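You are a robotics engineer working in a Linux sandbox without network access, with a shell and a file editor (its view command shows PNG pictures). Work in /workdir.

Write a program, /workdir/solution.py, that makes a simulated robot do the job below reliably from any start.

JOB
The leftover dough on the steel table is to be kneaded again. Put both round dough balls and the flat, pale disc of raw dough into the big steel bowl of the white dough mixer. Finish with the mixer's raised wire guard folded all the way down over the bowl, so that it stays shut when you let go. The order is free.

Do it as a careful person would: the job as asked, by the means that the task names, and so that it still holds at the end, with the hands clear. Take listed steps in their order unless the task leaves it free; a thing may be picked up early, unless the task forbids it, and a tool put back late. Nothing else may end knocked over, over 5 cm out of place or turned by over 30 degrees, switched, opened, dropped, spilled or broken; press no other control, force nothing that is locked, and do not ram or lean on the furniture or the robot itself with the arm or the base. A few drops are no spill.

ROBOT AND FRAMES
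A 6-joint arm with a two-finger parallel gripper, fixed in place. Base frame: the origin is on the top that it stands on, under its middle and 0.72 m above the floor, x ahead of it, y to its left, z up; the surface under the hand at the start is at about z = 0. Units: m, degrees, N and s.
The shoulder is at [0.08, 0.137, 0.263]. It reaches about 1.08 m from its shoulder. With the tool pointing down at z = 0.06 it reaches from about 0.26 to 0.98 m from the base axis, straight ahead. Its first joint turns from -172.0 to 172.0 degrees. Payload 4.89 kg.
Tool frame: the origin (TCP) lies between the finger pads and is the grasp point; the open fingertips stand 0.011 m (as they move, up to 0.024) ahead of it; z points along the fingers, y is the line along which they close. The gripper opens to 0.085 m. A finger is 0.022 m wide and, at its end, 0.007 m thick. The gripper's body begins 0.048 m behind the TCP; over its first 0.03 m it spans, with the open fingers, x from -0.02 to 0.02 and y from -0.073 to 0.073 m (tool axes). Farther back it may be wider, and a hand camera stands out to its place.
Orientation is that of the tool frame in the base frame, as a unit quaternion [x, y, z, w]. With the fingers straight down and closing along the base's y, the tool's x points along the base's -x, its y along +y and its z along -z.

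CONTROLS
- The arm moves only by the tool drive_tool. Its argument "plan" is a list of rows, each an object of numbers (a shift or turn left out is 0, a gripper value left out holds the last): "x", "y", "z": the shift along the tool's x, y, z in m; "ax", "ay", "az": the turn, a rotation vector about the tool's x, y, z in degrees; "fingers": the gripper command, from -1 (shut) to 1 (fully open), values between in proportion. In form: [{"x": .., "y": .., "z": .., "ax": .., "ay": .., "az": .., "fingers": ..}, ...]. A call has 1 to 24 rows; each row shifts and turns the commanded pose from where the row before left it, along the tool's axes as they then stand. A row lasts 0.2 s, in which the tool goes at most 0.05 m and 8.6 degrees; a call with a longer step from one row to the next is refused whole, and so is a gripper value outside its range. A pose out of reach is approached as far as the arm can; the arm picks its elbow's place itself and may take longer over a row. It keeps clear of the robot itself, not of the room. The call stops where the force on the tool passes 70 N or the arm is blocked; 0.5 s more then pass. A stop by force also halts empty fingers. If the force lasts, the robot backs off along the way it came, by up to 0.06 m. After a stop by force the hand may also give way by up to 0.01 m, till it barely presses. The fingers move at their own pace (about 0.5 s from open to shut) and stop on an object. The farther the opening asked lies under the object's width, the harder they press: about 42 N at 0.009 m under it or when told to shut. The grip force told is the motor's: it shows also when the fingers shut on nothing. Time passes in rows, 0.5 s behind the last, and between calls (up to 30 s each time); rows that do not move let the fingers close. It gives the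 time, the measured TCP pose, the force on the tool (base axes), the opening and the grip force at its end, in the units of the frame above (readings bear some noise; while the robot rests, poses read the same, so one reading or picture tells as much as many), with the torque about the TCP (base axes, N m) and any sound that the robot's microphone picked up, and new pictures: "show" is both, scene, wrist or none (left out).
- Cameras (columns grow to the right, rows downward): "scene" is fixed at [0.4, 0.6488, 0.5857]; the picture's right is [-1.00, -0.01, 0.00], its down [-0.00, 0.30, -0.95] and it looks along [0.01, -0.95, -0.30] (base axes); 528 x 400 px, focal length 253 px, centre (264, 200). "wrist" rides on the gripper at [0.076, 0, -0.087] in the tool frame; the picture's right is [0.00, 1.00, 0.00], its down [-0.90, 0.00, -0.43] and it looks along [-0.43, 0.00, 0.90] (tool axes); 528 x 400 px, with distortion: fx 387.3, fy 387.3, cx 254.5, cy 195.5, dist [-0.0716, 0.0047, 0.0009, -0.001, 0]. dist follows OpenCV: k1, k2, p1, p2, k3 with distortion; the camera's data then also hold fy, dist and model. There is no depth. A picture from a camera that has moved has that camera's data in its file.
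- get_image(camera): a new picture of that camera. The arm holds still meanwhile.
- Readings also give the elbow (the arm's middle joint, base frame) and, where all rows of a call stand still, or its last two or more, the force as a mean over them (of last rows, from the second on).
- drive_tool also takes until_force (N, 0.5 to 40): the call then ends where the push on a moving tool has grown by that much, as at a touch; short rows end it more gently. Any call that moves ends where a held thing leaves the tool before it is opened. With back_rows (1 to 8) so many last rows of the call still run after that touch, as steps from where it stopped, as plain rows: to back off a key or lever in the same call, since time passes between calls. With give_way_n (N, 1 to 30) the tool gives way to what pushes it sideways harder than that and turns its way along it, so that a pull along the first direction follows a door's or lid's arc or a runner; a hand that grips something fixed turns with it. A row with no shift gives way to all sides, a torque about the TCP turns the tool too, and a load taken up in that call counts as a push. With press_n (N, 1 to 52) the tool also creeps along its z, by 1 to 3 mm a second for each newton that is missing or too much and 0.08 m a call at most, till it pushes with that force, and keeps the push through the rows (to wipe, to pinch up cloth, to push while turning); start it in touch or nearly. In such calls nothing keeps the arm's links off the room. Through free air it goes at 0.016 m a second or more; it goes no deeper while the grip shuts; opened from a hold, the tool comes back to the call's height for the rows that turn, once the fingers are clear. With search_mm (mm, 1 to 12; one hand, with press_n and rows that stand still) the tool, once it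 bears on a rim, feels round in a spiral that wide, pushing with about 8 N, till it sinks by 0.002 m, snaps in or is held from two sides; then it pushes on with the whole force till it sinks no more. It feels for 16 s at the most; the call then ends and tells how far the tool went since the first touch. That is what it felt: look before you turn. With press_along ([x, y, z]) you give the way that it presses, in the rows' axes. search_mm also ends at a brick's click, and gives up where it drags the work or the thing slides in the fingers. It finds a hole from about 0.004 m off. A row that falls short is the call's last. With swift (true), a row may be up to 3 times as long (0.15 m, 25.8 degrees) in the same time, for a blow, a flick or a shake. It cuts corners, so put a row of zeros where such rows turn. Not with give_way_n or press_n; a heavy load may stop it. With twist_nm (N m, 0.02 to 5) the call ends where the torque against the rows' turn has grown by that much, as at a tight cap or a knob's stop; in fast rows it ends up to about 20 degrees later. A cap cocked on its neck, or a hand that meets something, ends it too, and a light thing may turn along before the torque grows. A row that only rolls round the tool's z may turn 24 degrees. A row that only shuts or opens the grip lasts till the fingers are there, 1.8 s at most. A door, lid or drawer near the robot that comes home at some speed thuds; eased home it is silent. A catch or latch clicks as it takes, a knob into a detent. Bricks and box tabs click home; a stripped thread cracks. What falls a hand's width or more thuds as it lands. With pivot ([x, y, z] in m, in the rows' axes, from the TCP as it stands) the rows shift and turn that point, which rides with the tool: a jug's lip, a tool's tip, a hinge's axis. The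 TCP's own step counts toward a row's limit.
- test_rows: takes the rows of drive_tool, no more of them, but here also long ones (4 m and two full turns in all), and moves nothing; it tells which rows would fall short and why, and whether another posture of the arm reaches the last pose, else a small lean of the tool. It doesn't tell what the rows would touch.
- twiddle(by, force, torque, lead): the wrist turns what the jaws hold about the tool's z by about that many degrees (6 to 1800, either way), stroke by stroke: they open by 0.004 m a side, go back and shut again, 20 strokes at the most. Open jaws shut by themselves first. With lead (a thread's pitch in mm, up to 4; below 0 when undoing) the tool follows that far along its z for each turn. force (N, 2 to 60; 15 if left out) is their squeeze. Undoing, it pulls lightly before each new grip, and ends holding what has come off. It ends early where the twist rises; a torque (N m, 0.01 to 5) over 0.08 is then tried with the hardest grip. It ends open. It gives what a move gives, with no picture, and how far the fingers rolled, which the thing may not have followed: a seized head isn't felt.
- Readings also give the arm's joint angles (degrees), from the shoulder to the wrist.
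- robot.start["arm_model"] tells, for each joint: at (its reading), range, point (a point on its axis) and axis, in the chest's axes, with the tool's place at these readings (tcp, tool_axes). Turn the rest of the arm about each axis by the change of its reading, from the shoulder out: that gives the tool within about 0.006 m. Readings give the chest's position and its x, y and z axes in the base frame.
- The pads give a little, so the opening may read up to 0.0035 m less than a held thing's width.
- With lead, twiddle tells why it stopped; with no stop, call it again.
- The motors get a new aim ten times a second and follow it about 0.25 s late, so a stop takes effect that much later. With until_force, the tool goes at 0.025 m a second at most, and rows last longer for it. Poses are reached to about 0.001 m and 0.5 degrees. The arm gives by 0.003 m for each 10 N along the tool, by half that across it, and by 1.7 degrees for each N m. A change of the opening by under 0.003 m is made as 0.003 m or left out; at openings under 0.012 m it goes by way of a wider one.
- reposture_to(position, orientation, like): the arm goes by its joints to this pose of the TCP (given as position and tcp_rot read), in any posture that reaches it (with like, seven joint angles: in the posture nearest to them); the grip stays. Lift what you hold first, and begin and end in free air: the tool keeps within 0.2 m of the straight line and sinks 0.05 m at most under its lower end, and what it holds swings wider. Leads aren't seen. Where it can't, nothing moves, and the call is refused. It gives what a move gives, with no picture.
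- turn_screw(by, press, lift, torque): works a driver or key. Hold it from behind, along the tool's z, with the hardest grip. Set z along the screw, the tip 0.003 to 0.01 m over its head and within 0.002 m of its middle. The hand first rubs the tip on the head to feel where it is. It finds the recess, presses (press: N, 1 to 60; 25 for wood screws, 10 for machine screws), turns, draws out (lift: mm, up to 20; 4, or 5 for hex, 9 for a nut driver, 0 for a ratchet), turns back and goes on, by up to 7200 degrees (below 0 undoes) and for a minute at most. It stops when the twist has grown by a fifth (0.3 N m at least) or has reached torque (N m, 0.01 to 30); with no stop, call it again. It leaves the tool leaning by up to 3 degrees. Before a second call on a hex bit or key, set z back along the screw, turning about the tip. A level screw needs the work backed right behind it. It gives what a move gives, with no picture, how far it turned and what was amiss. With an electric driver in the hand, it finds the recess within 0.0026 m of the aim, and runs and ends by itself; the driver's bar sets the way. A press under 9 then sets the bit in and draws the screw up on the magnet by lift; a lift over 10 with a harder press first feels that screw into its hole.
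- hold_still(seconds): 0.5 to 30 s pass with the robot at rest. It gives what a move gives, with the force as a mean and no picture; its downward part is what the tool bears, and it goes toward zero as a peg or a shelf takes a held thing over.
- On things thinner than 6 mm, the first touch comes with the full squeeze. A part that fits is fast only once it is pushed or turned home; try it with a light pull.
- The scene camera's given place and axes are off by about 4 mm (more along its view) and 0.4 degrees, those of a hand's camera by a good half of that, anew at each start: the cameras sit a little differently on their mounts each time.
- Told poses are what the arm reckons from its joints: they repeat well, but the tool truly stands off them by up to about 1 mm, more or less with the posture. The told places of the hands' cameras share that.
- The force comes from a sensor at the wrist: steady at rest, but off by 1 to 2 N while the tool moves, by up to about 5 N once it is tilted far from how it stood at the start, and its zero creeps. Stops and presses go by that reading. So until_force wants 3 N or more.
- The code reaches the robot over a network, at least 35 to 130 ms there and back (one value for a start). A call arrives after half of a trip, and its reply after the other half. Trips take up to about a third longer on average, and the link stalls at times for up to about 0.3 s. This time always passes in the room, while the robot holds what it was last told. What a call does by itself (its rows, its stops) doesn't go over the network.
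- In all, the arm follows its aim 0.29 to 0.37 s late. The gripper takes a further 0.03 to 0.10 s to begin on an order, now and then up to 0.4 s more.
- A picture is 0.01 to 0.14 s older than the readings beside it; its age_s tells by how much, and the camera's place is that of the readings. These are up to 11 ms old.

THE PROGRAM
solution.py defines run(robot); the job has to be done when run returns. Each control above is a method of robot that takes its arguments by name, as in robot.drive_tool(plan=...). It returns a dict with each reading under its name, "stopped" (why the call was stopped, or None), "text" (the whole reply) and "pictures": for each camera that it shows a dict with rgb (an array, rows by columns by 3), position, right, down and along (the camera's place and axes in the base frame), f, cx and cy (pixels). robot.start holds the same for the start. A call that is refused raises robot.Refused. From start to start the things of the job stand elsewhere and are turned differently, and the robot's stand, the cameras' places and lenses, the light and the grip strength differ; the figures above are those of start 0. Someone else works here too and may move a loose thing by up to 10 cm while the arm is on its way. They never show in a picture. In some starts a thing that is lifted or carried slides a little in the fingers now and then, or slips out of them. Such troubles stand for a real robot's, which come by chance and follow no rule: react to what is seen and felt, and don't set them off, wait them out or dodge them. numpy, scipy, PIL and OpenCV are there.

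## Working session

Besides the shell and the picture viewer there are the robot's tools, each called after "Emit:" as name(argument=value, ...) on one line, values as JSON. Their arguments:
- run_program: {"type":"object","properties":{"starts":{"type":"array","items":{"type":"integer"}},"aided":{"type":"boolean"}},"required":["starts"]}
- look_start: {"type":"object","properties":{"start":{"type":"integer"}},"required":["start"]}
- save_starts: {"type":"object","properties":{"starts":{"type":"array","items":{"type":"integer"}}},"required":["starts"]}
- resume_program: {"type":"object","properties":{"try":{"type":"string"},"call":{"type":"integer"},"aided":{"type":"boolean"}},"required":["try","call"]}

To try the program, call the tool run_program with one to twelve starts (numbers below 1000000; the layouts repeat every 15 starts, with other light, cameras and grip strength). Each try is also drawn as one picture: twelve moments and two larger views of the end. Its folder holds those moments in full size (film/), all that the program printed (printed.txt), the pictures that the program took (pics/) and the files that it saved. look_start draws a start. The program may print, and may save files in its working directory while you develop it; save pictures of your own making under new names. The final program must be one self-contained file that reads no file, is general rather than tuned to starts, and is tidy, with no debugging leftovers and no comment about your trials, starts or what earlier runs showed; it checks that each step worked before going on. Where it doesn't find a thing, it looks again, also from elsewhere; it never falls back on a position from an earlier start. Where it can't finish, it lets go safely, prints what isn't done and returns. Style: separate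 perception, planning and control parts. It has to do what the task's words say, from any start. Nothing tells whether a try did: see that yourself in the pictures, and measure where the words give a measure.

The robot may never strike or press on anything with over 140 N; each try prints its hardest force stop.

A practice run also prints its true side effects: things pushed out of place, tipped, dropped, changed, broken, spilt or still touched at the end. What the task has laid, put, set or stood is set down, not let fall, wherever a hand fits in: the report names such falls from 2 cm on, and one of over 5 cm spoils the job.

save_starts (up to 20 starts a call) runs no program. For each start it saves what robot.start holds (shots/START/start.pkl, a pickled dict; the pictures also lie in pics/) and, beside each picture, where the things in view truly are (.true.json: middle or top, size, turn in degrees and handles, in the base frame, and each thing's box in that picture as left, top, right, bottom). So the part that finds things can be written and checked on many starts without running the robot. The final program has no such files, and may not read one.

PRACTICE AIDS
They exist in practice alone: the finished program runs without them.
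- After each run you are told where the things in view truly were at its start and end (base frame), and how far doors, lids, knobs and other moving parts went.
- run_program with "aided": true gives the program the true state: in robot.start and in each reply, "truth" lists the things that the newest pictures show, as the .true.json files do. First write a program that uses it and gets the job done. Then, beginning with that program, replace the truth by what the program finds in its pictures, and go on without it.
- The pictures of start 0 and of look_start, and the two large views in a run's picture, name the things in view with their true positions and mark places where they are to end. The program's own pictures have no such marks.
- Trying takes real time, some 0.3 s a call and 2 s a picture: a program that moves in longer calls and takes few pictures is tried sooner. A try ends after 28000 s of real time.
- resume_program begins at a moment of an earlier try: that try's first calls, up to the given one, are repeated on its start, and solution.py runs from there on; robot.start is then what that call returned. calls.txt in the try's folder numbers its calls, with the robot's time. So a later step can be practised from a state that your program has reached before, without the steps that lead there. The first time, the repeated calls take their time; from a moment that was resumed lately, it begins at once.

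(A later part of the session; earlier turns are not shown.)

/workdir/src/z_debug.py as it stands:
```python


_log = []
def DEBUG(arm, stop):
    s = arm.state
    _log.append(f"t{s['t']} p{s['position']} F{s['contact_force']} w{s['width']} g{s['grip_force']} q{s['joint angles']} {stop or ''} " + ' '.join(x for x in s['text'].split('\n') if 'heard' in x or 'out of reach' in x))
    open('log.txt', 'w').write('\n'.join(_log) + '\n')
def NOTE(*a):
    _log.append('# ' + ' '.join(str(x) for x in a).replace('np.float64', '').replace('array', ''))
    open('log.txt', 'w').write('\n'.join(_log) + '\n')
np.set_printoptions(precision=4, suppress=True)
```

```bash
cd /workdir && ls && cat build.sh && wc -l src/* && cat src/a_head.py
```

```text
build.sh
calib.py
calib2.py
cam.py
e1.py
e11.py
e12.py
e2.py
e3.py
e4.py
e5.py
e6.py
e7.py
e8.py
e9.py
lib.py
mk.sh
mont.py
pics
runs
shots
solution.py
src
start0
t1.py
t2.py
t3.py
t4.py
t5.py
t6.py
t7.py
t8.py
v
#!/bin/bash
cd /workdir
if [ "$1" = final ]; then cat src/[a-e]_*.py | grep -v -E '^\s*(DEBUG|NOTE)\(' > solution.py
else cat src/[a-e]_*.py src/z_debug.py $1 > solution.py; fi
python3 -c "import solution" && wc -l solution.py
   52 src/a_head.py
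  156 src/b_mixer.py
  135 src/c_dough.py
  185 src/d_plan.py
  340 src/e_ctrl.py
   11 src/z_debug.py
  879 total
"""Put two dough balls and a dough disc into the mixer's bowl, then fold the mixer's guard down.

Lengths are in metres, angles in degrees and forces in newtons. Places are in the base frame,
where the table is z = 0, unless they are said to be in the mixer's frame (see Mixer).
"""
from dataclasses import dataclass

import cv2
import numpy as np
from scipy import ndimage, optimize
from scipy.spatial import cKDTree
from scipy.spatial.transform import Rotation

# Shape of the mixer, in its own frame.
BOWL_FLOOR = 0.036
BOWL_RIM = 0.195
BOWL_RADIUS = 0.18
HINGE = np.array([0.0, -0.018, 0.409])
BAND = np.array([0.0225, 0.203, -0.1995])   # from the hinge to the shut guard's band, between two wires
GUARD_RAISED = 134.5     # the guard's angle when it is raised; it is shut at 0

# Shape of the robot.
FULL_OPENING = 0.085
FIRST_JOINT = np.array([0.06, 0.0, 0.0])
WRIST = np.array([0.0, 0.0, -0.242])        # in the tool frame
FOREARM_OFFSET = 0.127                      # the forearm runs this far to the right of the wrist
HAND = np.array([                           # balls (x, y, z, radius) that cover the open hand
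    [0, -0.046, 0.002, 0.012], [0, 0.046, 0.002, 0.012], [0, -0.053, -0.05, 0.022], [0, 0.053, -0.05, 0.022],
    [0, 0, -0.09, 0.045], [0, 0, -0.14, 0.045], [0, 0, -0.19, 0.048], [*WRIST, 0.06], [0, 0, -0.28, 0.058],
    [-0.033, 0, -0.10, 0.024], [0.077, 0, -0.10, 0.024]])

UP = np.array([0.0, 0.0, 1.0])


def heading(angle):
    """The level unit vector that points along a heading."""
    return np.array([np.cos(np.radians(angle)), np.sin(np.radians(angle)), 0.0])


def bearing(vector):
    """The heading of a vector."""
    return float(np.degrees(np.arctan2(vector[1], vector[0])))


def wrapped(angle, period=360.0):
    return (angle + period / 2) % period - period / 2


def turn(axis, angle):
    return Rotation.from_euler(axis, angle, degrees=True).as_matrix()
```

```bash
cd /workdir && cat src/e_ctrl.py src/z_debug.py
```

```text
# ======================================================================== control

class Trouble(Exception):
    """A step did not work."""


class Lost(Trouble):
    """The piece is no longer between the fingers."""


class Arm:
    """Moves the tool through poses in the base frame and checks that it arrives."""

    def __init__(self, robot):
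        self.robot = robot
        self.state = robot.start

    @property
    def pose(self):
        return Pose(np.array(self.state["position"], float), Rotation.from_quat(self.state["tcp_rot"]).as_matrix())

    def rows(self, poses, step, swing):
        rows, here = [], self.pose
        for pose in poses:
            shift = pose.position - here.position
            spin = Rotation.from_matrix(here.rotation.T @ pose.rotation).as_rotvec()
            count = int(max(np.linalg.norm(shift) / step, np.degrees(np.linalg.norm(spin)) / swing)) + 1
            for index in range(count):
                rotation = here.rotation @ Rotation.from_rotvec(spin * index / count).as_matrix()
                values = np.r_[rotation.T @ shift, np.degrees(spin)] / count
                rows.append(dict(zip(("x", "y", "z", "ax", "ay", "az"), values.tolist())))
                if pose.opening is not None:
                    rows[-1]["fingers"] = float(np.clip(2 * pose.opening / FULL_OPENING - 1, -1, 1))
            here = pose
        return rows

    def can_reach(self, poses):
        try:
            return "fall short" not in self.robot.test_rows(plan=self.rows(poses, 1.0, 180))["text"]
        except self.robot.Refused:
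            return False

    def move(self, poses, step=0.045, touch=None):
        """Go through the poses. With touch (a force), stop at a touch and tell whether there was one."""
        rows = self.rows(poses, step, 8.4)
        options = {} if touch is None else {"until_force": touch}
        for first in range(0, len(rows), 24):
            try:
                self.state = self.robot.drive_tool(plan=rows[first:first + 24], **options)
            except self.robot.Refused as refusal:
                raise Trouble(f"a move was refused: {refusal}") from refusal
            stop = self.state["stopped"]
            DEBUG(self, stop)
            if stop and "left the tool" in stop:
                raise Lost("the piece slipped out of the fingers")
            if stop and touch is not None and "as was asked" in stop:
                return True
            if stop:
                raise Trouble(f"a move was stopped: {stop}")
            if "out of reach" in self.state["text"]:
                break
        if np.linalg.norm(self.pose.position - poses[-1].position) > 0.012:
            raise Trouble("a move fell short")
        return False

    def travel(self, goal):
        """Go to a pose through free air."""
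        route = next((route for route in routes_to(self.pose, goal) if self.can_reach(route)), None)
        if route is None:
            raise Trouble("a pose is out of reach")
        self.move(route)

    def set_opening(self, opening):
        self.move([self.pose.opened(opening)])

    def look(self, camera="wrist"):
        return View(self.robot.get_image(camera=camera)["pictures"][camera])


def locate_mixer(arm):
    """Find the mixer roughly from afar, then place it exactly from two near views."""
    def far_views():
        yield View(arm.robot.start["pictures"]["scene"])
        for direction in (-60, -20, 20, 60):
            lookout = Pose(0.48 * heading(direction) + 0.75 * UP, hand_down(direction + 180, 15))
            try:
                arm.travel(arm.pose.raised(max(0.72 - arm.pose.position[2], 0)))
                arm.travel(lookout)
            except Trouble:
                continue
            yield arm.look("scene")
            yield arm.look()

    for far_view in far_views():
        mixer, score = search_mixer(far_view)
        if score < 0.36:
            continue
        views = []
        for place, lean in (([0, 0.46, 0.50], 30), ([0, 0.26, 0.66], 20)):
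            arm.travel(in_front(mixer, place, lean).opened(FULL_OPENING))
            views.append(arm.look())
            mixer, score = measure_mixer(views, mixer)
            NOTE("mixer", mixer, score)
            if score < 0.22:
                break
        else:
            return mixer
    raise Trouble("the mixer was not found")


class DoughMover:
    """Takes pieces of dough from the table and sets them down in the bowl."""

    LOOKOUTS = (([0, 0.43, 0.48], -20, 0), ([0.06, 0.40, 0.52], -5, 0), ([0.06, 0.43, 0.54], -32, 0),
                ([0, 0.42, 0.55], -5, 70), ([0, 0.42, 0.55], -5, -70))

    def __init__(self, arm, mixer):
        self.arm = arm
        self.mixer = mixer
        self.in_bowl = np.zeros((0, 3))
        self.failed_grasps = []

    def transfer(self, kind):
        """Bring one piece of a kind into the bowl; tells whether that worked."""
        self.failed_grasps = []
        for _ in range(5):
            before = len(self.in_bowl) * CELL ** 2
            try:
                sighting = self.search(kind)
                if sighting is None:
                    return False
                grasp = self.pick(kind, *sighting)
                self.set_down(grasp, 0.028 if kind == "disc" else 0.006)
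            except Trouble as trouble:
                print(f"{kind}: {trouble}")
                self.withdraw()
            self.look_into_bowl()
            NOTE("bowl", before * 1e4, len(self.in_bowl) * CELL ** 2 * 1e4)
            if len(self.in_bowl) * CELL ** 2 - before > (20e-4 if kind == "disc" else 9e-4):
                return True
        return False

    def search(self, kind):
        """Look over the table, from further places if need be, for the piece nearest the mixer's front."""
        middle = self.mixer.to_base([0, 0.38, 0])
        for place, lean, yaw in self.LOOKOUTS:
            lookout = in_front(self.mixer, place, lean, yaw).opened(FULL_OPENING)
            if self.arm.can_reach([lookout]):
                self.arm.move([lookout])
                view = self.arm.look()
                pieces = [piece for piece in find_dough(view, kind, middle, 0.45)
                          if np.linalg.norm(self.mixer.to_local(piece.centre)[:2]) > BOWL_RADIUS + 0.02]
                NOTE("search", [(p.centre.round(3), round(p.radius, 3), round(p.area * 1e4)) for p in pieces])
                if pieces:
                    return min(pieces, key=lambda piece: np.linalg.norm(piece.centre - middle)), view
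        return None

    def find_again(self, kind, near):
        """Look for a piece where it was last seen; gives it and the view."""
        view = self.arm.look()
        pieces = find_dough(view, kind, near, 0.2)
        if not pieces:
            raise Trouble("the piece is no longer where it was")
        piece = min(pieces, key=lambda piece: np.linalg.norm(piece.centre - near))
        NOTE("again", piece.centre.round(3), round(piece.radius, 3), round(piece.area * 1e4))
        return piece, view

    def choose_grasp(self, piece, view, yaw):
        """The best grasp that the arm can reach and that has not failed already."""
        for grasp in plan_grasps(piece, view, self.mixer, yaw)[:40]:
            failed = any(np.linalg.norm(grasp.middle - other.middle) < 0.015 and abs(grasp.yaw - other.yaw) < 25
                         for other in self.failed_grasps)
            if not failed and self.arm.can_reach([grasp.pose().back_to(CARRY_HEIGHT), grasp.pose()]):
                return grasp
        raise Trouble("the piece is out of reach")

    def approach(self, kind, piece, view):
        """Come down over a piece in stages, looking again at each, till it lies right under the hand."""
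        arm = self.arm
        grasp = self.choose_grasp(piece, view, self.mixer.facing)
        for _ in range(4):
            arm.move([grasp.pose().back_to(CARRY_HEIGHT + 0.03)])
            grasp = self.choose_grasp(*self.find_again(kind, grasp.middle), grasp.yaw)
            arm.move([grasp.pose().back_to(CARRY_HEIGHT), grasp.pose().back_to(0.11)], step=0.03)
            piece, _ = self.find_again(kind, grasp.middle)
            closer = Grasp.across(piece, grasp.yaw, grasp.lean)
            if np.linalg.norm(closer.middle - grasp.middle) < 0.015:
                return closer, piece
            arm.move([grasp.pose().back_to(CARRY_HEIGHT)])
            grasp = self.choose_grasp(*self.find_again(kind, piece.centre), grasp.yaw)
        raise Trouble("the piece does not stay in place")

    def lower(self, goal, grasp, piece):
        """Lower the open fingers gently about a piece, and see that it is still there."""
        self.arm.move([goal.back(0.06).opened(FULL_OPENING)], step=0.02)
        if self.arm.move([goal], step=0.005, touch=10) and self.arm.pose.position[2] > goal.position[2] + 0.005:
            self.failed_grasps.append(grasp)
            raise Trouble("a finger met something beside the piece")
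        core = piece.points[np.linalg.norm(piece.points - piece.centre, axis=1) < 0.012]
        if not shows_dough(self.arm.look(), core):
            raise Trouble("the piece has moved")

    def pick(self, kind, piece, view):
        """Grip a piece and lift it a little; gives the grasp."""
        arm = self.arm
        grasp, piece = self.approach(kind, piece, view)
        NOTE(grasp)
        for side in (1, -1):
            if grasp.width > WIDEST_PINCH:
                stroke = grasp.notch(side)
                self.lower(stroke[0], grasp, piece)
                arm.move(stroke[1:])
                arm.set_opening(0.058)
                arm.move([arm.pose.back(0.025)], step=0.01)
                arm.move([grasp.pose().back_to(0.11).opened(FULL_OPENING)], step=0.03)
                piece, _ = self.find_again(kind, grasp.middle)
                grasp = Grasp.across(piece, grasp.yaw, grasp.lean)
                NOTE(grasp)
        self.lower(grasp.pose(), grasp, piece)
        arm.move(grasp.squeeze())
        arm.move([grasp.closed.back(0.01), grasp.closed.back(0.03), grasp.closed.back(0.08)], step=0.026)
        if not self.holding():
            self.failed_grasps.append(grasp)
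            raise Lost("the piece did not come up with the fingers")
        return grasp

    def holding(self):
        between = grid(np.linspace(0.004, 0.014, 5), np.linspace(-0.005, 0.005, 5), [0.004])
        return shows_dough(self.arm.look(), self.arm.pose.to_base(between))

    def set_down(self, grasp, half_length):
        """Carry the held piece to a free place in the bowl; failing that, put it back."""
        arm = self.arm
        for yaw, placing in plan_placings(grasp, half_length, self.in_bowl, self.mixer)[:25]:
            route = carry_route(grasp, yaw, placing, self.mixer)
            if arm.can_reach(route + [placing]):
                break
        else:
            self.release_at(grasp.closed.back(0.002))
            raise Trouble("no place in the bowl is in reach")
        NOTE("place", yaw, self.mixer.to_local(placing.position), placing.rotation[:, 2])
        arm.move(route + [placing.back(0.035)], step=0.035)
        self.release_at(placing)
        arm.move([route[-1]], step=0.035)

    def release_at(self, pose):
        self.arm.move([pose], step=0.005, touch=8)
        self.arm.set_opening(FULL_OPENING)
        self.arm.move([self.arm.pose.back(0.035)], step=0.009)

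    def withdraw(self):
        """After trouble: open the fingers and draw the hand back up the way that it came."""
        self.arm.set_opening(FULL_OPENING)
        if self.arm.pose.position[2] < CARRY_HEIGHT:
            self.arm.move([self.arm.pose.back_to(CARRY_HEIGHT)], step=0.025)

    def look_into_bowl(self):
        self.arm.move([in_front(self.mixer, [0, 0.16, 0.33], 4)])
        self.in_bowl = dough_in_bowl(self.arm.look(), self.mixer)


def lower_guard(arm, mixer, angle):
    """Take the guard's band loosely between the fingers and lead it down along its arc."""
    start = cage_pose(mixer, angle)
    arm.move([start.back(0.045).opened(CAGE_OPENING)], step=0.025)
    if arm.move([start], step=0.005, touch=6) and np.linalg.norm(arm.pose.position - start.position) > 0.008:
        arm.move([start.back(0.08)], step=0.02)
        raise Trouble("a finger met the guard before its band was between the fingers")
    steps = np.r_[np.arange(angle, angle - 6, -2), np.arange(angle - 6, 12, -4), 10, 8, 6]
    arm.move([cage_pose(mixer, step) for step in steps[(steps < angle) & (steps >= 6)]] or [start])
    arm.move([cage_pose(mixer, step) for step in (4, 2, 1, 0)], step=0.003, touch=4)
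    arm.move([arm.pose.back(0.024)], step=0.002)


def press_guard_home(arm, mixer):
    """Press on the band from above with the side of the shut fingers; tells whether it is right down."""
    home = Pose(mixer.to_base(HINGE + BAND), cage_pose(mixer, 0).rotation).back(0.010).raised(0.0195)
    arm.move([arm.pose.back(0.01), home.back(0.03).raised(0.02).opened(0.0), home.raised(0.02)], step=0.01)
    for force in (6, 20, 35):
        arm.move([home.raised(-0.008)], step=0.003, touch=force)
        excess = arm.pose.position[2] - home.position[2]
        NOTE("press", excess)
        if excess < 0.003:
            break
    arm.move([arm.pose.raised(0.015), home.back(0.03).raised(0.03)], step=0.01)
    return excess < 0.003


def sight_guard(arm, mixer, raised):
    """Bring the hand before the guard's band; gives the mixer, placed anew from there, and the guard's angle."""
    views = []
    for place, lean in (([0, 0.38, 0.52], 40), ([0, 0.26, 0.66], 20)):
        arm.move([in_front(mixer, place, lean).opened(FULL_OPENING)])
        views.append(arm.look())
    angle = GUARD_RAISED if raised else np.clip(measure_guard(views, mixer)[0], 0, GUARD_RAISED)
    if angle < 110:
        arm.move([Pose(mixer.to_base([0, 0.38, 0.52]), cage_pose(mixer, angle).rotation)])
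    arm.move([cage_pose(mixer, angle).back(0.11)])
    closer, score = measure_mixer([views[-1], arm.look()], mixer, angle)
    NOTE("mixer", closer, score, angle)
    return (closer if score > 0.17 and np.hypot(closer.x - mixer.x, closer.y - mixer.y) < 0.015 else mixer), angle


def shut_guard(arm, mixer):
    """Fold the guard down, press it home and see that it stays so; tells whether it is shut."""
    for attempt in range(3):
        try:
            mixer, angle = sight_guard(arm, mixer, raised=attempt == 0)
            if angle > 6:
                lower_guard(arm, mixer, angle)
            pressed = press_guard_home(arm, mixer)
        except Trouble as trouble:
            print(f"guard: {trouble}")
            arm.move([arm.pose.back(0.05)], step=0.01)
            pressed = False
        height = max(arm.pose.position[2], 0.34)
        arm.move([Pose(mixer.to_base([0, 0.34, height]), hand_down(mixer.facing + 90, 45, toward=mixer.facing)),
                  in_front(mixer, [0, 0.38, 0.36], 45).opened(FULL_OPENING)])
        angle, score = measure_guard([arm.look()], mixer)
        NOTE("guard", angle, score)
        if pressed and angle < 4 and score > 0.2:
            return True
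    return False


def run(robot):
    arm = Arm(robot)
    undone = ["the dough disc is not in the bowl", "a dough ball is not in the bowl",
              "a dough ball is not in the bowl", "the guard is not shut"]
    try:
        mixer = locate_mixer(arm)
        mover = DoughMover(arm, mixer)
        for kind in ("disc", "ball", "ball"):
            if mover.transfer(kind):
                undone.remove(f"{'the' if kind == 'disc' else 'a'} dough {kind} is not in the bowl")
        if shut_guard(arm, mixer):
            undone.remove("the guard is not shut")
    except Trouble as trouble:
        print(f"Stopped: {trouble}")
    print("Not done: " + "; ".join(undone) if undone else "Done: the dough is in the bowl and the guard is shut.")


_log = []
def DEBUG(arm, stop):
    s = arm.state
    _log.append(f"t{s['t']} p{s['position']} F{s['contact_force']} w{s['width']} g{s['grip_force']} q{s['joint angles']} {stop or ''} " + ' '.join(x for x in s['text'].split('\n') if 'heard' in x or 'out of reach' in x))
    open('log.txt', 'w').write('\n'.join(_log) + '\n')
def NOTE(*a):
    _log.append('# ' + ' '.join(str(x) for x in a).replace('np.float64', '').replace('array', ''))
    open('log.txt', 'w').write('\n'.join(_log) + '\n')
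np.set_printoptions(precision=4, suppress=True)
```

```bash
cd /workdir && cat src/d_plan.py src/c_dough.py
```

```text
# ======================================================================== planning

CARRY_HEIGHT = 0.27      # of the TCP, with room for a piece to hang over the bowl's rim
WIDEST_PINCH = 0.083     # anything wider is first notched on one side
CAGE_OPENING = 0.03      # the guard's band lies loosely between the fingers


@dataclass
class Pose:
    """A pose of the tool, and the opening that the fingers take on the way there."""
    position: np.ndarray
    rotation: np.ndarray
    opening: float = None

    def back(self, distance):
        """The pose drawn back along the fingers."""
        return Pose(self.position - distance * self.rotation[:, 2], self.rotation)

    def back_to(self, height):
        """The pose drawn back along the fingers till the TCP is at a height."""
        return self.back((self.position[2] - height) / self.rotation[2, 2])

    def raised(self, distance):
        return Pose(self.position + distance * UP, self.rotation)

    def opened(self, opening):
        return Pose(self.position, self.rotation, opening)

    def to_base(self, points):
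        return np.asarray(points, float) @ self.rotation.T + self.position


def hand_down(yaw, lean=0.0, toward=None):
    """Fingers down and the camera on the side of yaw; the hand's top leans that way, or toward a heading."""
    upright = np.column_stack([heading(yaw), heading(yaw - 90), -UP])
    axis = heading((yaw if toward is None else toward) + 90)
    return Rotation.from_rotvec(np.radians(lean) * axis).as_matrix() @ upright


def finger_reach(opening):
    """How far the fingertips stand ahead of the TCP; they swing forward as they close."""
    return np.sqrt(0.057 ** 2 - (opening / 2 - 0.006) ** 2) - 0.0325


def in_front(mixer, place, lean=0.0, yaw=0.0):
    """A pose given in the mixer's frame, with the camera on the side away from the mixer."""
    return Pose(mixer.to_base(place), hand_down(mixer.facing + yaw, lean))


def swung(pose, angle):
    """The pose that turning only the arm's first joint leads to."""
    return Pose(turn("z", angle) @ (pose.position - FIRST_JOINT) + FIRST_JOINT, turn("z", angle) @ pose.rotation)


def routes_to(start, goal):
    """Ways to a goal: straight, or after a swing that takes the elbow away from the robot's own body."""
    yield [goal]
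    for angle in (25, -25, 45, -45):
        yield [swung(start, angle / 2), swung(start, angle), goal]


def mixer_clearance(mixer, positions, rotation):
    """For each TCP position, the least gap between the mixer and the open hand with its wrist."""
    positions = np.atleast_2d(positions)
    wrists = positions + rotation @ WRIST
    out = wrists - FIRST_JOINT
    angles = np.arctan2(out[:, 1], out[:, 0]) - np.arcsin(FOREARM_OFFSET / np.hypot(out[:, 0], out[:, 1]).clip(0.2))
    ahead = np.column_stack([np.cos(angles), np.sin(angles), 0 * angles])
    housing = [wrists - 0.10 * ahead + side * np.cross(ahead, UP) for side in (0, 0.065, FOREARM_OFFSET)]
    centres = np.concatenate([positions[:, None] + HAND[:, :3] @ rotation.T, np.stack(housing, axis=1)], axis=1)
    u, v, z = np.moveaxis(mixer.to_local(centres), -1, 0)
    wall = np.hypot(np.maximum(np.abs(np.hypot(u, v) - BOWL_RADIUS - 0.01) - 0.01, 0), np.maximum(z - BOWL_RIM, 0))
    spiral = np.hypot(u, v + 0.09) - 0.072
    head = np.linalg.norm(np.maximum([v + 0.005, 0.39 - z, np.abs(u) - 0.23], 0), axis=0)
    along = np.clip(0.714 * (v - HINGE[1]) + 0.70 * (z - HINGE[2]), 0, 0.2)
    guard = np.linalg.norm([np.abs(u) - 0.205, v - HINGE[1] - 0.714 * along, z - HINGE[2] - 0.70 * along], axis=0)
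    radii = np.r_[HAND[:, 3], 0.06, 0.06, 0.065]
    return (np.min([wall, spiral, head, guard - 0.01], axis=0) - radii).min(axis=1)


def way_clearance(mixer, positions, rotation):
    """The same, over the whole way along the fingers from the carrying height down to each position."""
    return np.min([mixer_clearance(mixer, positions - back * rotation[:, 2], rotation)
                   for back in np.arange(0, CARRY_HEIGHT - np.min(positions[..., 2]) + 0.02, 0.03)], axis=0)


@dataclass
class Grasp:
    """A pinch across a piece, with the fingertips just over the table on either side of its middle."""
    middle: np.ndarray
    width: float
    yaw: float
    lean: float

    @classmethod
    def across(cls, piece, yaw, lean):
        line = heading(yaw - 90)
        low, high = piece.span(line)
        tips = (0.0015 if piece.area > 42e-4 else 0.004) + 0.011 * np.sin(np.radians(lean))
        return cls((piece.centre + line * (low + high) / 2) * [1, 1, 0] + tips * UP, high - low, yaw, lean)

    def pose(self, opening=FULL_OPENING):
        return Pose(self.middle, hand_down(self.yaw, self.lean)).back(finger_reach(opening)).opened(opening)

    @property
    def closed(self):
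        """The pose at which the fingers have sunk far enough into the dough to carry it."""
        return self.pose(min(0.032, 0.62 * self.width))

    def squeeze(self):
        count = int(np.ceil((FULL_OPENING - self.closed.opening) / 0.005))
        return [self.pose(opening) for opening in np.linspace(FULL_OPENING, self.closed.opening, count + 1)[1:]]

    def notch(self, side):
        """One finger stays on top of a wide piece and pins it, while the other pushes its edge in."""
        rotation = hand_down(self.yaw, self.lean) @ turn("x", 6 * side)
        inward = -side * heading(self.yaw - 90)
        edge = self.middle - inward * (self.width / 2 + 0.005) + 0.0005 * UP
        return [Pose(edge + inward * (FULL_OPENING - opening)
                     - rotation @ [0, side * opening / 2, finger_reach(opening)], rotation, opening)
                for opening in np.linspace(FULL_OPENING, 0.046, 8)]


def plan_grasps(piece, view, mixer, present_yaw):
    """Grasps of a piece, best first: narrow, clear of other things, and with the hand kept toward
    the open space in front of the mixer."""
    clutter = clutter_map(view, piece)
    ranked = []
    for yaw in mixer.facing + np.arange(-135, 136, 15):
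        for lean in (0, 12, 24):
            grasp = Grasp.across(piece, yaw, lean)
            pose = grasp.pose()
            gap = way_clearance(mixer, pose.position, pose.rotation)[0]
            aside = np.max(np.abs(mixer.to_local(pose.to_base(HAND[:, :3]))[:, 0]) + HAND[:, 3])
            landing = grid(np.linspace(-0.014, 0.014, 8), np.linspace(0.036, 0.058, 8))
            landing = np.vstack([landing, -landing]) + [0, 1] * np.sign(np.r_[landing, -landing]) * piece.flat * 0.012
            landing = grasp.middle + landing @ [heading(yaw), heading(yaw - 90)] + 0.01 * UP
            cost = (grasp.width + 0.3 * values_at(view, clutter, landing).mean() + 3 * max(0.025 - gap, 0)
                    + 11 * max(aside - 0.17, 0) ** 2 + 0.0002 * abs(yaw - present_yaw) + 0.002 * lean)
            if gap > 0.004 and grasp.width > 0.015:
                ranked.append((cost, grasp))
    return [grasp for _, grasp in sorted(ranked, key=lambda entry: entry[0])]


def plan_placings(grasp, half_length, taken, mixer):
    """Ways (yaw, pose) to set a held piece on the bowl's floor, best first: the open hand keeps clear
    of the mixer, and the piece and the fingers keep clear of the points that are taken."""
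    height = BOWL_FLOOR + grasp.closed.position[2] + 0.002
    spots = grid(np.arange(-0.10, 0.101, 0.01), np.arange(0.03, 0.121, 0.01), [height])
    spots = mixer.to_base(spots[np.hypot(spots[:, 0], spots[:, 1]) < 0.135 - 0.5 * half_length])
    others = cKDTree(mixer.to_base(np.vstack([taken[::7], [0, -1, 0]]))[:, :2])
    footprint = np.array([[-half_length, 0, 0.027], [half_length, 0, 0.027], [0, -0.046, 0.012], [0, 0.046, 0.012]])
    ranked = []
    for yaw in mixer.facing + np.arange(-120, 121, 15):
        covered = spots[:, None] + footprint[:, :2] @ [heading(yaw), heading(yaw - 90)]
        room = (others.query(covered[..., :2])[0] - footprint[:, 2]).min(axis=1)
        for lean in (0, 5, 10):
            rotation = hand_down(yaw, lean, toward=mixer.facing)
            gap = way_clearance(mixer, spots, rotation)
            cost = (3 * np.maximum(0.02 - gap, 0) + np.maximum(0.012 - room, 0)
                    + 0.00005 * abs(yaw - grasp.yaw) + 0.0005 * lean + 1.0 * (gap < 0.006))
            best = cost.argmin()
            if gap[best] >= 0.006:
                ranked.append((cost[best], yaw, Pose(spots[best], rotation).raised(0.0003 * lean)))
    return [(yaw, pose) for _, yaw, pose in sorted(ranked, key=lambda entry: entry[0])]


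def carry_route(grasp, yaw, placing, mixer):
    """Up from the table, round to the placing's yaw in front of the bowl, and in over its rim."""
    lifted = grasp.closed.back_to(CARRY_HEIGHT)
    entry = placing.back_to(CARRY_HEIGHT)
    gate = Pose(mixer.to_base([0.5 * mixer.to_local(entry.position)[0], 0.25, CARRY_HEIGHT]), entry.rotation)
    halfway = Pose((lifted.position + gate.position) / 2, hand_down((grasp.yaw + yaw) / 2))
    return [lifted, halfway, gate, entry]


def cage_pose(mixer, angle):
    """The pose at which the guard's band lies between the fingers when the guard is open by an angle.
    Near the end the band is held nearer the tips, and higher, to keep the lower finger off the rim."""
    rotation = hand_down(mixer.facing + 90, 74 - 34 * angle / GUARD_RAISED, toward=mixer.facing)
    ending = np.clip(1 - angle / 20, 0, 1)
    band = Pose(mixer.to_base(HINGE + turn("x", angle) @ BAND), rotation)
    return band.back(0.012 * ending).raised(0.008 * ending)


CELL = 0.001             # size of a cell in a plan view
DOUGH_TINT = 0.08        # dough is at least this much yellower than the steel around it


@dataclass
class Piece:
    """A piece of dough: the points of its footprint, and the radius of the widest circle in it."""
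    points: np.ndarray
    radius: float

    @property
    def centre(self):
        return self.points.mean(axis=0)

    @property
    def area(self):
        return len(self.points) * CELL ** 2

    @property
    def flat(self):
        return self.radius > 0.034

    def span(self, direction):
        """Where the piece begins and ends along a line through its centre, measured from there."""
        offsets = self.points - self.centre
        along = offsets[np.abs(offsets @ np.cross(UP, direction)) < 0.006] @ direction
        return (along.min(), along.max()) if len(along) else (0.0, 0.0)


def dough_tint(view):
    """For each pixel, how much it has of the dough's pale yellow, against the picture's own grey."""
    rgb = cv2.GaussianBlur(view.rgb.astype(np.float32), (0, 0), 1.2)
    red, green, blue = np.log(rgb + 8).transpose(2, 0, 1)
    brightness = rgb.mean(axis=2)
    lit = (brightness > 20) & (brightness < 240)
    yellowness, redness = (part - np.median(part[lit]) for part in ((red + green) / 2 - blue, red - green))
    return np.where((np.abs(redness) < 0.15) & (yellowness < 0.6), yellowness * np.sqrt(brightness / 100), 0)


def roughness(view):
    """For each pixel, how fast the brightness changes there."""
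    grey = cv2.GaussianBlur(np.log(view.rgb.mean(axis=2, dtype=np.float32) + 30), (0, 0), 1.2)
    return np.hypot(cv2.Sobel(grey, -1, 1, 0), cv2.Sobel(grey, -1, 0, 1)) / 8


def plan_view(view, image, centre, reach, height):
    """An image of the view, redrawn on a level square about a centre; also gives the square's corner."""
    corner = np.array([centre[0] - reach, centre[1] - reach, height])
    lens = np.diag([*view.focal, 1.0])
    lens[:2, 2] = view.middle
    warp = lens @ view.axes @ np.column_stack([[CELL, 0, 0], [0, CELL, 0], corner - view.eye])
    size = (round(2 * reach / CELL),) * 2
    return cv2.warpPerspective(image, warp, size, flags=cv2.INTER_LINEAR | cv2.WARP_INVERSE_MAP), corner


def dough_patches(tint):
    """The dough-coloured patches of a plan view that are not crumbs, each as (window, mask in it, crispness).
    A patch ends where its colour has faded by half; stains and reflections fade slowly, so they are not crisp."""
    disk = cv2.getStructuringElement(cv2.MORPH_ELLIPSE, (11, 11))
    labels, _ = ndimage.label(cv2.morphologyEx((tint > DOUGH_TINT).astype(np.uint8), cv2.MORPH_OPEN, disk))
    for label, box in enumerate(ndimage.find_objects(labels), 1):
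        window = tuple(slice(max(side.start - 12, 0), side.stop + 12) for side in box)
        patch = labels[window] == label
        share = tint[window] / np.percentile(tint[window][patch], 70)
        fringe = ndimage.binary_dilation(patch, iterations=10) & (share > 0.35)
        patch = ndimage.binary_fill_holes(patch & (share > 0.55))
        if patch.sum() * CELL ** 2 > 7e-4:
            yield window, patch, np.sum(patch & (share > 0.65)) / fringe.sum()


def lobes(patch):
    """A patch cut at its necks into parts that are each as thick as a ball."""
    cores, count = ndimage.label(ndimage.distance_transform_edt(patch) > 0.0195 / CELL)
    if count < 2:
        return [patch]
    nearest = cores[tuple(ndimage.distance_transform_edt(cores == 0, return_distances=False, return_indices=True))]
    return [patch & (nearest == core) for core in range(1, count + 1)]


def find_dough(view, kind, centre, reach):
    """The pieces of a kind ("ball" or "disc") that lie on the table within reach of a centre."""
    height = 0.012
    tint, corner = plan_view(view, dough_tint(view), centre, reach, height)
    rough, _ = plan_view(view, roughness(view), centre, reach, height)

    def piece(patch, window):
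        rows, columns = np.nonzero(patch)
        points = corner + CELL * np.column_stack([columns + window[1].start, rows + window[0].start, 0 * rows])
        found = Piece(points, ndimage.distance_transform_edt(patch).max() * CELL)
        if not found.flat:
            found.points = view.eye + (points - view.eye) * (0.025 - view.eye[2]) / (height - view.eye[2])
        return found

    parts, wholes = [], []
    for window, patch, crispness in dough_patches(tint):
        if crispness > 0.72 and np.median(rough[window][patch]) < 0.04:
            wholes.append(piece(patch, window))
            parts += [piece(part, window) for part in lobes(patch)]
    if kind == "ball":
        return [part for part in parts if not part.flat and part.radius > 0.0178 and 13e-4 < part.area < 42e-4]
    discs = [part for part in parts if part.flat and part.area < 110e-4]
    folded = [whole for whole in wholes if whole.radius > 0.0178 and 30e-4 < whole.area < 80e-4
              and np.linalg.norm(whole.points - whole.centre, axis=1).max() > 0.042]
    return discs or folded


def dough_in_bowl(view, mixer):
    """The points of the bowl's floor that dough covers, in the mixer's frame."""
    tint, corner = plan_view(view, dough_tint(view), mixer.to_base([0, 0, 0]), BOWL_RADIUS, BOWL_FLOOR + 0.02)
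    covered = np.zeros(tint.shape, bool)
    for window, patch, _ in dough_patches(tint):
        covered[window] |= patch
    rows, columns = np.nonzero(covered)
    points = mixer.to_local(corner + CELL * np.column_stack([columns, rows, 0 * rows]))
    return points[np.hypot(points[:, 0], points[:, 1]) < BOWL_RADIUS - 0.01]


def values_at(view, image, points):
    pixels = view.project(points)
    return ndimage.map_coordinates(image, [pixels[..., 1], pixels[..., 0]], order=1)


def shows_dough(view, points):
    """Whether the view shows dough at most of these points."""
    return np.mean(values_at(view, dough_tint(view), points) > 0.75 * DOUGH_TINT) > 0.8


def clutter_map(view, piece):
    """For each pixel, from 0 to 1, how much it shows of things other than the bare table and a piece."""
    own = np.zeros(view.rgb.shape[:2], np.uint8)
    cv2.fillConvexPoly(own, cv2.convexHull(view.project(piece.points).astype(np.int32)), 1)
    busy = (roughness(view) > 0.04) | (dough_tint(view) > DOUGH_TINT)
    return (busy & (cv2.dilate(own, np.ones((15, 15), np.uint8)) == 0)).astype(np.float32)
```

```bash
cd /workdir && cat src/b_mixer.py
```

```text
# ======================================================================== perception

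class View:
    """A picture, freed of lens distortion, with the geometry of its camera."""

    def __init__(self, picture):
        self.eye = np.array(picture["position"], float)
        self.axes = np.array([picture["right"], picture["down"], picture["along"]], float)
        self.focal = np.array([picture["f"], picture.get("fy", picture["f"])], float)
        self.middle = np.array([picture["cx"], picture["cy"]], float)
        self.rgb = np.ascontiguousarray(picture["rgb"], np.uint8)
        if picture.get("dist") is not None:
            lens = np.diag([*self.focal, 1.0])
            lens[:2, 2] = self.middle
            self.rgb = cv2.undistort(self.rgb, lens, np.array(picture["dist"], float))
        self._edges = {}

    def project(self, points):
        """The pixels at which points are seen."""
        local = (np.asarray(points, float) - self.eye) @ self.axes.T
        return local[..., :2] / np.maximum(local[..., 2:], 1e-3) * self.focal + self.middle

    def rays(self, pixels):
        """Unit lines of sight through pixels."""
        flat = (np.asarray(pixels, float) - self.middle) / self.focal
        rays = flat @ self.axes[:2] + self.axes[2]
        return rays / np.linalg.norm(rays, axis=-1, keepdims=True)

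    def on_level(self, pixels, height):
        """Where the lines of sight through pixels meet a level plane."""
        rays = self.rays(pixels)
        return self.eye + rays * (height - self.eye[2]) / np.minimum(rays[..., 2:], -1e-3)

    def edge_match(self, pixels, normals, blur):
        """For each pixel: near 1 on an edge with the given normal, below 0 on a crossing one."""
        if blur not in self._edges:
            grey = cv2.GaussianBlur(np.log(self.rgb.mean(axis=2, dtype=np.float32) + 15), (0, 0), 0.8)
            gx, gy = cv2.Sobel(grey, -1, 1, 0) / 8, cv2.Sobel(grey, -1, 0, 1) / 8
            doubled = np.array([gx * gx - gy * gy, 2 * gx * gy]) / (gx * gx + gy * gy + 0.03 ** 2)
            self._edges[blur] = [cv2.GaussianBlur(part, (0, 0), blur) for part in doubled]
        cos, sin = (ndimage.map_coordinates(part, [pixels[..., 1], pixels[..., 0]], order=1)
                    for part in self._edges[blur])
        nx, ny = normals[..., 0], normals[..., 1]
        return cos * (nx * nx - ny * ny) + sin * 2 * nx * ny


@dataclass
class Mixer:
    """The mixer's frame: the origin lies on the table under the bowl's middle, the first axis
    runs along the guard's hinge, the second out of the mixer's front, the third up."""
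    x: float
    y: float
    facing: float

    @property
    def axes(self):
        return np.array([heading(self.facing - 90), heading(self.facing), UP])

    def to_base(self, points):
        return np.asarray(points, float) @ self.axes + [self.x, self.y, 0.0]

    def to_local(self, points):
        return (np.asarray(points, float) - [self.x, self.y, 0.0]) @ self.axes.T


def arc(radius, height, half_angle, count):
    angles = np.radians(np.linspace(-half_angle, half_angle, count))
    return np.column_stack([radius * np.sin(angles), radius * np.cos(angles), np.full(count, height)])


def body_outline(count):
    """Curves along the sharp edges of the mixer's fixed parts: rim, foot ring, hinge and side walls."""
    curves = [arc(0.198, 0.194, 110, 2 * count), arc(0.2005, 0.015, 65, count), arc(0.179, 0.0265, 55, count),
              np.linspace([-0.19, -0.0135, 0.4105], [0.19, -0.0135, 0.4105], count)]
    return curves + [np.linspace([side, -0.0295, 0.22], [side, -0.0295, 0.38], count // 2) for side in (-0.214, 0.214)]


def guard_outline(angle, count, wires=True):
    """Curves along the guard's band and wires when it stands open by an angle."""
    curves = [arc(0.210, -0.2055, 85, count) - [0, 0.0055, 0], arc(0.2075, -0.1935, 85, count) - [0, 0.004, 0]]
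    if wires:
        for foot in arc(0.2005, -0.200, 77.1, 13):
            curves.append(np.linspace([1.02 * foot[0], 0.002, 0.0], foot, count // 3 + 2)[1:-1])
    return [curve @ turn("x", angle).T + HINGE for curve in curves]


def outline_score(view, outline, poses, blur):
    """How well an outline lies on the view's edges, for each of the mixer's poses (x, y, facing)."""
    points = np.vstack(outline)
    ahead = points + 0.01 * np.vstack([np.gradient(curve, axis=0) for curve in outline])
    poses = np.atleast_2d(poses)
    axes = Rotation.from_euler("z", poses[:, 2:] - 90, degrees=True).as_matrix().transpose(0, 2, 1)
    origins = poses[:, None, :] * [1, 1, 0]
    pixels = view.project(points @ axes + origins)
    along = view.project(ahead @ axes + origins) - pixels
    normals = along[..., ::-1] * [-1, 1] / (np.linalg.norm(along, axis=-1, keepdims=True) + 1e-9)
    return view.edge_match(pixels, normals, blur).mean(axis=1)


def fit_mixer(views, outline, poses, stages):
    """The best of some poses, refined in stages of (blur, step); gives the mixer and its score."""
    def score(some, blur):
        return np.mean([outline_score(view, outline, some, blur) for view in views], axis=0)

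    def refined(pose):
        for blur, step in stages:
            simplex = pose + np.vstack([np.zeros(3), np.diag([step, step, 250 * step])])
            result = optimize.minimize(lambda trial: -score(trial, blur)[0], pose, method="Nelder-Mead",
                                       options={"initial_simplex": simplex, "maxfev": 70})
            pose = result.x
        return Mixer(*pose), -result.fun

    scores = np.concatenate([score(some, stages[0][0]) for some in np.array_split(poses, len(poses) // 2000 + 1)])
    seeds = []
    for pose in poses[np.argsort(-scores)[:300]]:
        if len(seeds) < 6 and all(np.linalg.norm((pose - seed) / [1, 1, 250]) > 5 * stages[0][1] for seed in seeds):
            seeds.append(pose)
    return max(map(refined, seeds), key=lambda fit: fit[1])


def grid(*ranges):
    return np.stack(np.meshgrid(*ranges), axis=-1).reshape(-1, len(ranges))


def search_mixer(view):
    """Look for the mixer anywhere within the arm's reach, with its front roughly toward the robot."""
    span = np.arange(-1.0, 1.0, 0.02)
    poses = grid(span, span, np.arange(-48, 49, 12))
    poses[:, 2] += np.degrees(np.arctan2(-poses[:, 1], -poses[:, 0]))
    distance = np.hypot(poses[:, 0], poses[:, 1])
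    poses = poses[(distance > 0.45) & (distance < 1.0)]
    outline = body_outline(14) + guard_outline(GUARD_RAISED, 14, wires=False)
    return fit_mixer([view], outline, poses, [(2.0, 0.01), (0.8, 0.004)])


def measure_mixer(views, rough, guard_angle=GUARD_RAISED):
    """Place the mixer exactly from near views."""
    span = np.arange(-0.06, 0.061, 0.008)
    poses = grid(rough.x + span, rough.y + span, rough.facing + np.arange(-15, 16, 2.5))
    outline = body_outline(20) + guard_outline(guard_angle, 20)
    return fit_mixer(views, outline, poses, [(3.0, 0.004), (1.5, 0.002), (0.6, 0.001)])


def measure_guard(views, mixer):
    """The angle by which the guard stands open, and the score of that fit."""
    pose = [mixer.x, mixer.y, mixer.facing]

    def best(angles, blur):
        return max((np.mean([outline_score(view, guard_outline(angle, 30), pose, blur) for view in views]), angle)
                   for angle in angles)

    _, rough = best(np.arange(-2, GUARD_RAISED + 2, 1.0), 1.5)
    score, angle = best(rough + np.arange(-1.5, 1.51, 0.1), 0.6)
    return angle, score
```

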